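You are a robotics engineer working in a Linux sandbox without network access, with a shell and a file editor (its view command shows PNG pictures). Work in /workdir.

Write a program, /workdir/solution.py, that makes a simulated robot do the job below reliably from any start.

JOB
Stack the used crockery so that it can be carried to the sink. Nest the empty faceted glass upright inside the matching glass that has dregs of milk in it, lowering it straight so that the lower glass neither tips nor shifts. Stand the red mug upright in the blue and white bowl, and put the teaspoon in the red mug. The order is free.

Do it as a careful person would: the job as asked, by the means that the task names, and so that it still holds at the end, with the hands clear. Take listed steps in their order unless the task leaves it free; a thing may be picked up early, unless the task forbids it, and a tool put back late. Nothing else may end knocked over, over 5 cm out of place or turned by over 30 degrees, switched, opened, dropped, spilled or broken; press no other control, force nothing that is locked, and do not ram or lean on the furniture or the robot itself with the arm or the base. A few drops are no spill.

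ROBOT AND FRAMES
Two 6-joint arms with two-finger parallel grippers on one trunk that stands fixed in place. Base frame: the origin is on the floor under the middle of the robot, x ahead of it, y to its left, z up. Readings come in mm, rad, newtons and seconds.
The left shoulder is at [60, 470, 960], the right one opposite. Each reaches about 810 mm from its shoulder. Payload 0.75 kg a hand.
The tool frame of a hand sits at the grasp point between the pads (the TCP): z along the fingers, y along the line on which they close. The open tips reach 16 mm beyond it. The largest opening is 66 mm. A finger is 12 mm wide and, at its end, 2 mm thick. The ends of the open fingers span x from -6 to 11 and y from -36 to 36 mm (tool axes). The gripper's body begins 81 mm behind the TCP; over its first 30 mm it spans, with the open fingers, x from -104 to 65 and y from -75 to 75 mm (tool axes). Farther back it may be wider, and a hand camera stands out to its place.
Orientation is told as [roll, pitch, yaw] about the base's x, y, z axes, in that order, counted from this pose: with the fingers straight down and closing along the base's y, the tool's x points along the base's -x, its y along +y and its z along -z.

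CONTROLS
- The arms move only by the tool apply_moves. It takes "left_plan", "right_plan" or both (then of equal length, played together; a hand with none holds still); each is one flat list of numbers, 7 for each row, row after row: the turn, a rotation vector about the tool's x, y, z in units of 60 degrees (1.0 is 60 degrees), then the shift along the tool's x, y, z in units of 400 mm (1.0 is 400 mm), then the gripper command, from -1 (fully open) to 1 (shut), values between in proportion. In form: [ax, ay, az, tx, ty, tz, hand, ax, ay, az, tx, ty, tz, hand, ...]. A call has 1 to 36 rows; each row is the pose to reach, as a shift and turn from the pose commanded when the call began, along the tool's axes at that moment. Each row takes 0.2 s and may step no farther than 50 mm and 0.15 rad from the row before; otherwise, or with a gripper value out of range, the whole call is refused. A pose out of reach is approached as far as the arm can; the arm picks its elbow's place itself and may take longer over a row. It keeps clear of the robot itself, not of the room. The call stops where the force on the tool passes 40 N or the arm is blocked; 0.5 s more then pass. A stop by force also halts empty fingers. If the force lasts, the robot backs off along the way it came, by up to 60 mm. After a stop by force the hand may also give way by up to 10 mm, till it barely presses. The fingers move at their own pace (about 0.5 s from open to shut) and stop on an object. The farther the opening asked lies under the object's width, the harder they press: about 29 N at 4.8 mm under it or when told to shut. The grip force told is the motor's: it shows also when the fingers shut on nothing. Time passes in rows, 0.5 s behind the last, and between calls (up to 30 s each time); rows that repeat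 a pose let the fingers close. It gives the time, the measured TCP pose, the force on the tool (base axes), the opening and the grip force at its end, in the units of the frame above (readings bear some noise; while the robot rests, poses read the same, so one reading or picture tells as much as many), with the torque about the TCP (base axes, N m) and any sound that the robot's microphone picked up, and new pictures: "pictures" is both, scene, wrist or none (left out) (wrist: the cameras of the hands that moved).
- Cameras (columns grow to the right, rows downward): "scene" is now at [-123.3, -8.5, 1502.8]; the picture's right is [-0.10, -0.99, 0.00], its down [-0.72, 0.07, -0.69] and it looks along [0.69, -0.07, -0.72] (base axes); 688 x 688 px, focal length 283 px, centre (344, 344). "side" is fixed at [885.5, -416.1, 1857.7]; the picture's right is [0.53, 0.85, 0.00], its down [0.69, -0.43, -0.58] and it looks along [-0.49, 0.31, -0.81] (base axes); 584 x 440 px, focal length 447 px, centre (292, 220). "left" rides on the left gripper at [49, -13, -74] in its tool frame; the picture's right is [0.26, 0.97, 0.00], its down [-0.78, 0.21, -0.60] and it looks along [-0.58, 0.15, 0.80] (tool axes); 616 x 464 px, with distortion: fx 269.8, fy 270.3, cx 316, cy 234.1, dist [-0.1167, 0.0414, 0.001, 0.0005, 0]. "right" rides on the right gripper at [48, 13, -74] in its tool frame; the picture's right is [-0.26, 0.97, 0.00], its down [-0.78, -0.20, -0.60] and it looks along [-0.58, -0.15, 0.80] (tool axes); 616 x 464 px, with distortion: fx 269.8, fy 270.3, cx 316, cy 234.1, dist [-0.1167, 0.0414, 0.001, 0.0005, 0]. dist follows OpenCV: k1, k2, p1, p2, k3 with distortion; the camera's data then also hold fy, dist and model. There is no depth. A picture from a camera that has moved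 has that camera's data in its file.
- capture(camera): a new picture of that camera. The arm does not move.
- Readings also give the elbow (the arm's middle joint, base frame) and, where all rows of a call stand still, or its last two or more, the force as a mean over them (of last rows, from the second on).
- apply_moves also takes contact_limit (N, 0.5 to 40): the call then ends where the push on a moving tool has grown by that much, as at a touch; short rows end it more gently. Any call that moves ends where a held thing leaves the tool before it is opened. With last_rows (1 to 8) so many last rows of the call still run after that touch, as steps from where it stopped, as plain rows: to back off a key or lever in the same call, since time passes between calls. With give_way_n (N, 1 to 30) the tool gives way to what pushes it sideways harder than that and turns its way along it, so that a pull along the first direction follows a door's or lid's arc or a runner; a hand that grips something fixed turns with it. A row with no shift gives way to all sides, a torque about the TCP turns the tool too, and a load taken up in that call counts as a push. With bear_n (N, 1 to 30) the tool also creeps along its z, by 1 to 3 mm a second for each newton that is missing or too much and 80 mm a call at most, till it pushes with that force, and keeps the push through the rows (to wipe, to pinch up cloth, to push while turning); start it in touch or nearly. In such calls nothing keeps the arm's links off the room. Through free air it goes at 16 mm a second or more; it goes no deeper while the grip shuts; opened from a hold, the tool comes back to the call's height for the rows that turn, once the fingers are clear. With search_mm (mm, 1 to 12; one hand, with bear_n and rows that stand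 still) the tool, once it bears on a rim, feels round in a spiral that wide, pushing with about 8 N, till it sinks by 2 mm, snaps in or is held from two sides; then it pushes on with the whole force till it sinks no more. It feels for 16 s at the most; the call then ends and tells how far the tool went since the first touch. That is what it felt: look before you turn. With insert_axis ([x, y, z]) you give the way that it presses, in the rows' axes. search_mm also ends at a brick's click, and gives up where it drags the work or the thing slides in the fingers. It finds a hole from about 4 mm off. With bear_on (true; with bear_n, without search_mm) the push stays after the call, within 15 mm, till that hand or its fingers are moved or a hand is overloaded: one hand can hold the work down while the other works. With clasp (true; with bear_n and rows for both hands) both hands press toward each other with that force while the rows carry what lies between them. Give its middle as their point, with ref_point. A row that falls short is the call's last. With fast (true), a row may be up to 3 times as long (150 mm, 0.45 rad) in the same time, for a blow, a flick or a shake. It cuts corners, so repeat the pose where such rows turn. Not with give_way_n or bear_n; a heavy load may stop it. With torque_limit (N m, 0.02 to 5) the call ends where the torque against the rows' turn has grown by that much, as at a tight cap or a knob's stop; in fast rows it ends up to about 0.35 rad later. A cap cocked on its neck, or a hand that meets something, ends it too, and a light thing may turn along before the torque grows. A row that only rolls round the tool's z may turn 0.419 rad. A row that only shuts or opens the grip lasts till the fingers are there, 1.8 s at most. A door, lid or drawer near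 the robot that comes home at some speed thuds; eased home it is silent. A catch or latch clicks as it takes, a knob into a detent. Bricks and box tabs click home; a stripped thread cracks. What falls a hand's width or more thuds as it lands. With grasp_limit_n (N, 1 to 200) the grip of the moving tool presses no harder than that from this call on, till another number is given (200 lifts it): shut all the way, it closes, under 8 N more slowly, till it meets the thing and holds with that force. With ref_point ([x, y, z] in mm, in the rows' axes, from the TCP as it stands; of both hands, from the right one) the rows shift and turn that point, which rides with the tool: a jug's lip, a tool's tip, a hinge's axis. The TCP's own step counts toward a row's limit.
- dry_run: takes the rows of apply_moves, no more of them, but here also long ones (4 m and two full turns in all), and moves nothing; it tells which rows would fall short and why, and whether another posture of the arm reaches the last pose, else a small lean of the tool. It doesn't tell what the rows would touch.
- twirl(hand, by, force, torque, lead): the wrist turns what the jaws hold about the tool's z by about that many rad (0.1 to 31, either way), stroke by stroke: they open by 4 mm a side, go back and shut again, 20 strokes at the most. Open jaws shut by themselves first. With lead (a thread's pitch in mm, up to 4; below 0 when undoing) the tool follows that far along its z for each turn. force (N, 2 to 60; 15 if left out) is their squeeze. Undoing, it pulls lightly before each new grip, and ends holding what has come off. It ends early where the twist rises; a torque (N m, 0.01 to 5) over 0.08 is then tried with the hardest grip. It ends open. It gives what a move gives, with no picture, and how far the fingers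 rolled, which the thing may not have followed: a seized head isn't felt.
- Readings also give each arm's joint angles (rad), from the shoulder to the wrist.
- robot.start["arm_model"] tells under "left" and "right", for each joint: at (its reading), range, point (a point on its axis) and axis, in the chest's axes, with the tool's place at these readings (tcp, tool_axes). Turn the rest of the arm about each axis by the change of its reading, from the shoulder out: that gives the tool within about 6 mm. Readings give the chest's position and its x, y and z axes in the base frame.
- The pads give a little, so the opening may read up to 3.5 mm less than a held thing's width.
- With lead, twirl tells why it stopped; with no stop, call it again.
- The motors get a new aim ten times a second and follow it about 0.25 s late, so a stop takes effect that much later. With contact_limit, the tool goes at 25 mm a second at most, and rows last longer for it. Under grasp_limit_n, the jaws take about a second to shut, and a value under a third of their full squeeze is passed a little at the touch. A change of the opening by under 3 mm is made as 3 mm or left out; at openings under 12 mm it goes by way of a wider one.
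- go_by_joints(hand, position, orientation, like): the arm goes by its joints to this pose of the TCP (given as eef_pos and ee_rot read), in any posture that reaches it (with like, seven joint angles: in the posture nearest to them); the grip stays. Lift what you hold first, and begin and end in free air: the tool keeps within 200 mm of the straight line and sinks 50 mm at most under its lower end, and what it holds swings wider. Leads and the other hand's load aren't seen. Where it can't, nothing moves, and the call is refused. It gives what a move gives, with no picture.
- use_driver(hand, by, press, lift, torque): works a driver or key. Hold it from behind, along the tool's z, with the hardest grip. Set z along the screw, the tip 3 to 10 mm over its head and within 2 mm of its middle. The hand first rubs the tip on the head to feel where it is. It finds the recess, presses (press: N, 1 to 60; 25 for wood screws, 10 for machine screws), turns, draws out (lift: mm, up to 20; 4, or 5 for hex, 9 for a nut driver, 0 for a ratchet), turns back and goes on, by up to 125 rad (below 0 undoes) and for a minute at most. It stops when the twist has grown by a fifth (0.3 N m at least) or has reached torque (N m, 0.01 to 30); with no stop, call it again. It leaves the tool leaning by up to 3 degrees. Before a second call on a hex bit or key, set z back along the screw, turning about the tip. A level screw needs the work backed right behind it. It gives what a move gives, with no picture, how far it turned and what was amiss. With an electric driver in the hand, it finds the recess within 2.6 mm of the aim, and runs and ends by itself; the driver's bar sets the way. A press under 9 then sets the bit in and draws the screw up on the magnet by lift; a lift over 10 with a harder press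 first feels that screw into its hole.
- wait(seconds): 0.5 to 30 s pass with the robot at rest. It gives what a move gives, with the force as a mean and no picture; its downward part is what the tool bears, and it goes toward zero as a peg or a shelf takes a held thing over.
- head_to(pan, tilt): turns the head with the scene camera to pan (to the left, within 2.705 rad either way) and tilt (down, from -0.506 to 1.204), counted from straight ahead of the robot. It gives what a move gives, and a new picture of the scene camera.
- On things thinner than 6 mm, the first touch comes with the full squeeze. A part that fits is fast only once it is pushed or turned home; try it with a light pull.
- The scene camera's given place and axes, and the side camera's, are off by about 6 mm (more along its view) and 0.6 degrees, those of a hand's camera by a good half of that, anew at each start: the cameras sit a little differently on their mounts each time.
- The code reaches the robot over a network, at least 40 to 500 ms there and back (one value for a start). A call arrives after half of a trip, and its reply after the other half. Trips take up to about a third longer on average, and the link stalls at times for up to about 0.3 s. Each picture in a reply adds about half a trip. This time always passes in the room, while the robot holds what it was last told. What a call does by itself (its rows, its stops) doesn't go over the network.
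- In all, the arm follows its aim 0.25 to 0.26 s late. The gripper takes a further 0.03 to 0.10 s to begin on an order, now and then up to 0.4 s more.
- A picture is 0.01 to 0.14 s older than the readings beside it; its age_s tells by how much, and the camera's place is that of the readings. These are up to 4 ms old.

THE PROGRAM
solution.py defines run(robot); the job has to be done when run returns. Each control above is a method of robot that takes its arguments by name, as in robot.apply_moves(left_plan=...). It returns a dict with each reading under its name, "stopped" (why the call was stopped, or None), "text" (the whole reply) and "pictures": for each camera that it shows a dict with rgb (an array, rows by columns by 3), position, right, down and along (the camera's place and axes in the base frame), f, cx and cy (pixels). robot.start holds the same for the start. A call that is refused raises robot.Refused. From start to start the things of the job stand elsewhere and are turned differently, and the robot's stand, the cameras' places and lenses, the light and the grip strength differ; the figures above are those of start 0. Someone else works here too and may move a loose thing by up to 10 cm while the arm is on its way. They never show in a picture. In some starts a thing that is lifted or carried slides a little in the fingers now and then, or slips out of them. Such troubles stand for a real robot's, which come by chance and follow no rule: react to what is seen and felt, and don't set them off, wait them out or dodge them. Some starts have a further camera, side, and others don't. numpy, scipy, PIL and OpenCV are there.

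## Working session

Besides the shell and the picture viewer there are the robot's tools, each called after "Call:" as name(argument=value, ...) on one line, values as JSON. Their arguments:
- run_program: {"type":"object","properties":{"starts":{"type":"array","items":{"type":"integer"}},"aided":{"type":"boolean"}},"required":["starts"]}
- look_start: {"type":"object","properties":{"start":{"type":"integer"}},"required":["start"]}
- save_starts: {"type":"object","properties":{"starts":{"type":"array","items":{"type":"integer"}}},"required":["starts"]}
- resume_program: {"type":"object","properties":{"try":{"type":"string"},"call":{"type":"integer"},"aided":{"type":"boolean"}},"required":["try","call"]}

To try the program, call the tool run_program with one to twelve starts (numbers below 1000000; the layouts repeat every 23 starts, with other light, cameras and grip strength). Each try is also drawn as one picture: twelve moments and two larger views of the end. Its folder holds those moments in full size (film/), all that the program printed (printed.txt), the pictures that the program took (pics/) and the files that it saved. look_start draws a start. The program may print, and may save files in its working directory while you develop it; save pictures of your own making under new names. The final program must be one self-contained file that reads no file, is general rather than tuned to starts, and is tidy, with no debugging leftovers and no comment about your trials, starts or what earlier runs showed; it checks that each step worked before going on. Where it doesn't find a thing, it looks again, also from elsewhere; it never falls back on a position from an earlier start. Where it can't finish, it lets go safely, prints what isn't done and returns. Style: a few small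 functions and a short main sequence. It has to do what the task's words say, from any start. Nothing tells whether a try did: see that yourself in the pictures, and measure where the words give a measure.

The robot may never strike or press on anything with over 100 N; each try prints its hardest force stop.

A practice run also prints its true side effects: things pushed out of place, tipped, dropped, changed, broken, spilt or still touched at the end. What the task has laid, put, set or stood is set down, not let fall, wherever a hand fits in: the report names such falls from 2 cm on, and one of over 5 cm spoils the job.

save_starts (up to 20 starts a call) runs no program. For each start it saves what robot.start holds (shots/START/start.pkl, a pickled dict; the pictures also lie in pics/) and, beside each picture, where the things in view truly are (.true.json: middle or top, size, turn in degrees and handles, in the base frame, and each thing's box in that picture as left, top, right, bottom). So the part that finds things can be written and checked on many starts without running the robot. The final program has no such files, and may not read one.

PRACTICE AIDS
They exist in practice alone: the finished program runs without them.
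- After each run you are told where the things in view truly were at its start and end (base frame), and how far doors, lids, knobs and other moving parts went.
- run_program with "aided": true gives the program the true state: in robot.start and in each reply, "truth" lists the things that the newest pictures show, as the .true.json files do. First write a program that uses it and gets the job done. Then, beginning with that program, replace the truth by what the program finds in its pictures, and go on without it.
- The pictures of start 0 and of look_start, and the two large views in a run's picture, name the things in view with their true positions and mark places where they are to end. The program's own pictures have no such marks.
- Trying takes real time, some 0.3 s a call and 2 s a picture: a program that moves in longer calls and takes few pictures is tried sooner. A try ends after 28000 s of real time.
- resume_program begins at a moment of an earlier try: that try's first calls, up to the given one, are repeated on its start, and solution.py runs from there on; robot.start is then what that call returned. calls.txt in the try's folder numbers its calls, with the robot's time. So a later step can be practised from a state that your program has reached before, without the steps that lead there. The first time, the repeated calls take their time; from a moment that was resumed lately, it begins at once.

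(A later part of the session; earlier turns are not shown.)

View /workdir/v/a.png

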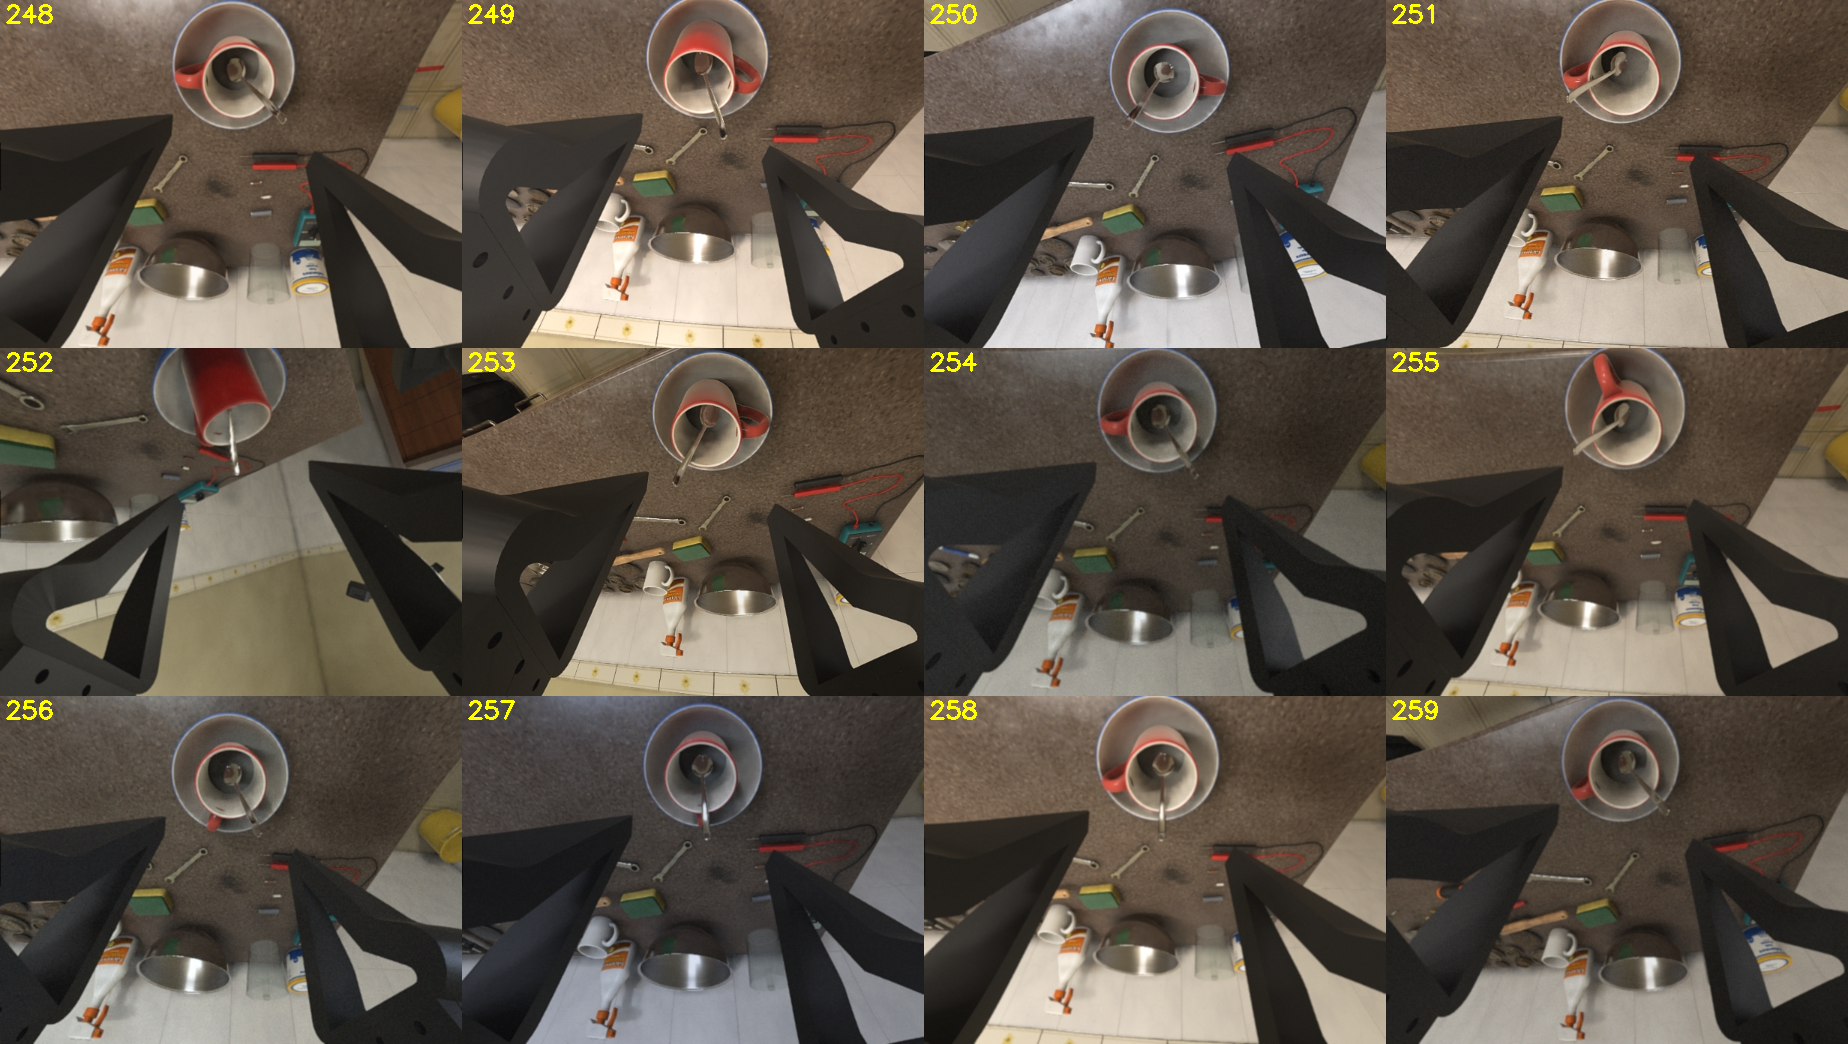

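View /workdir/v/b.png

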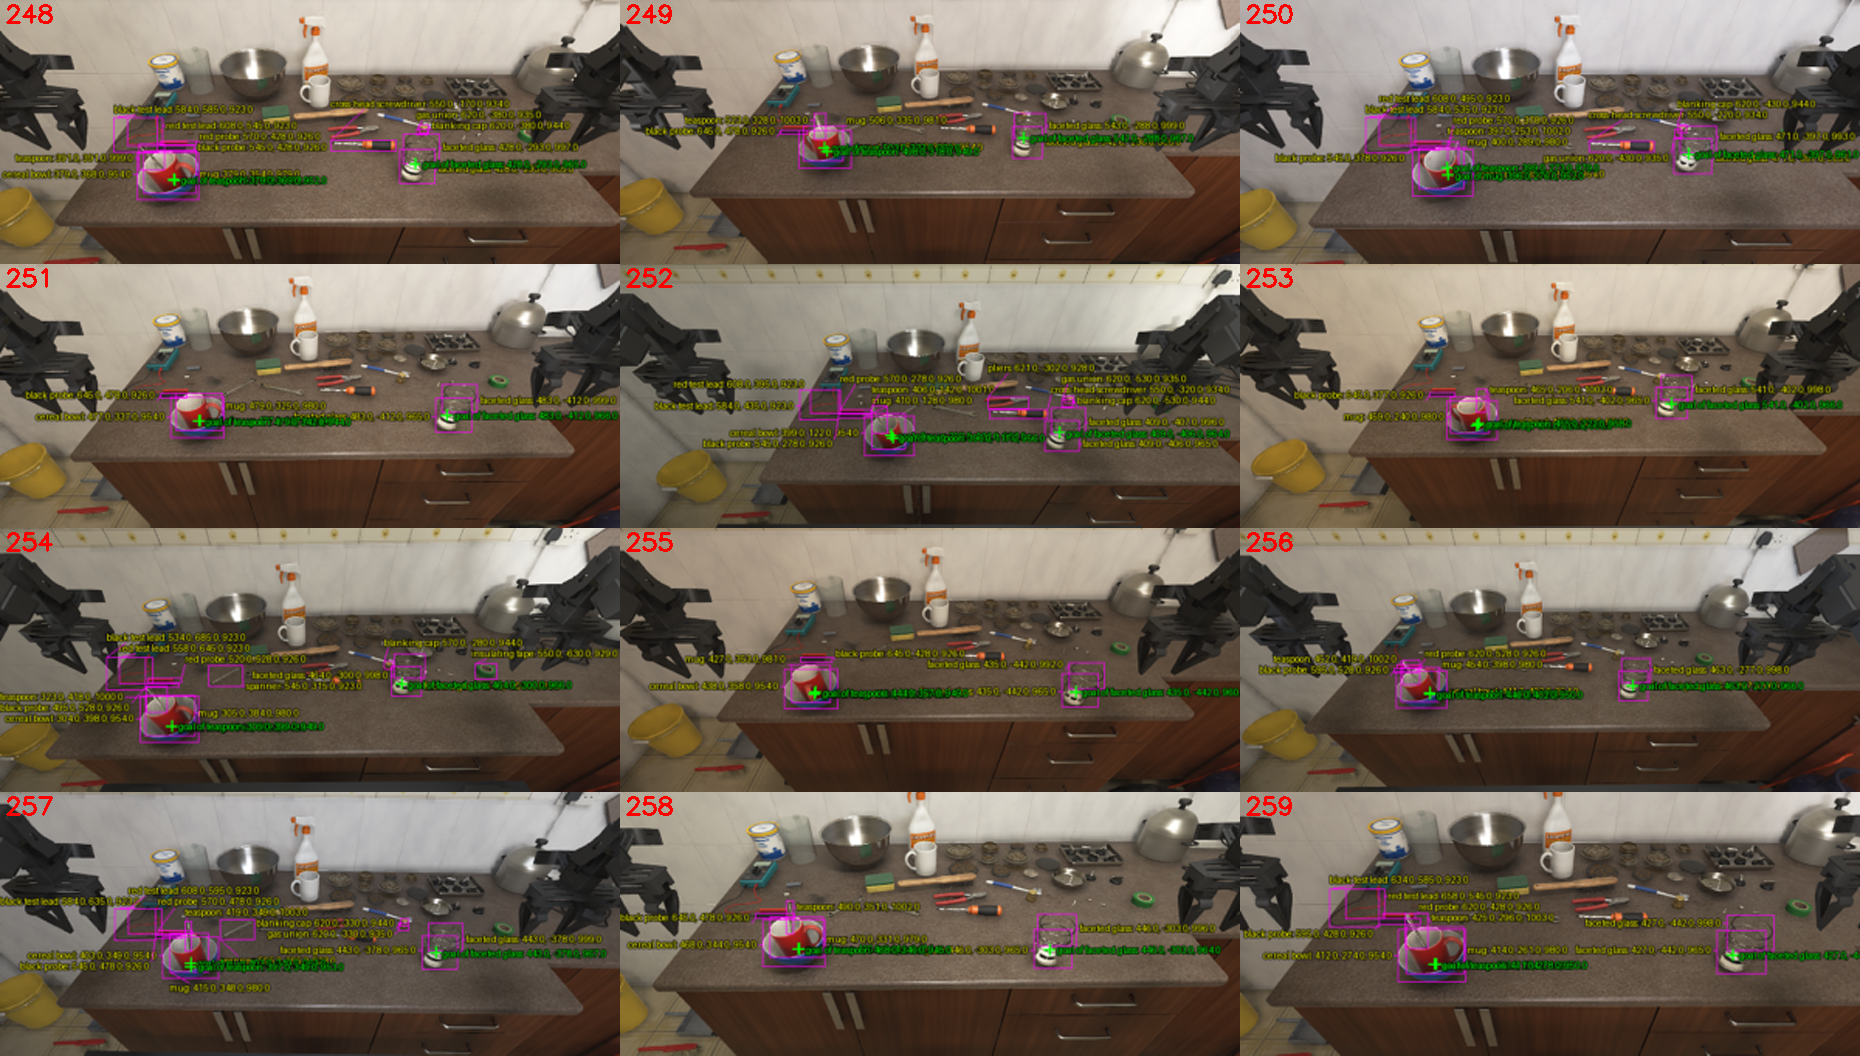

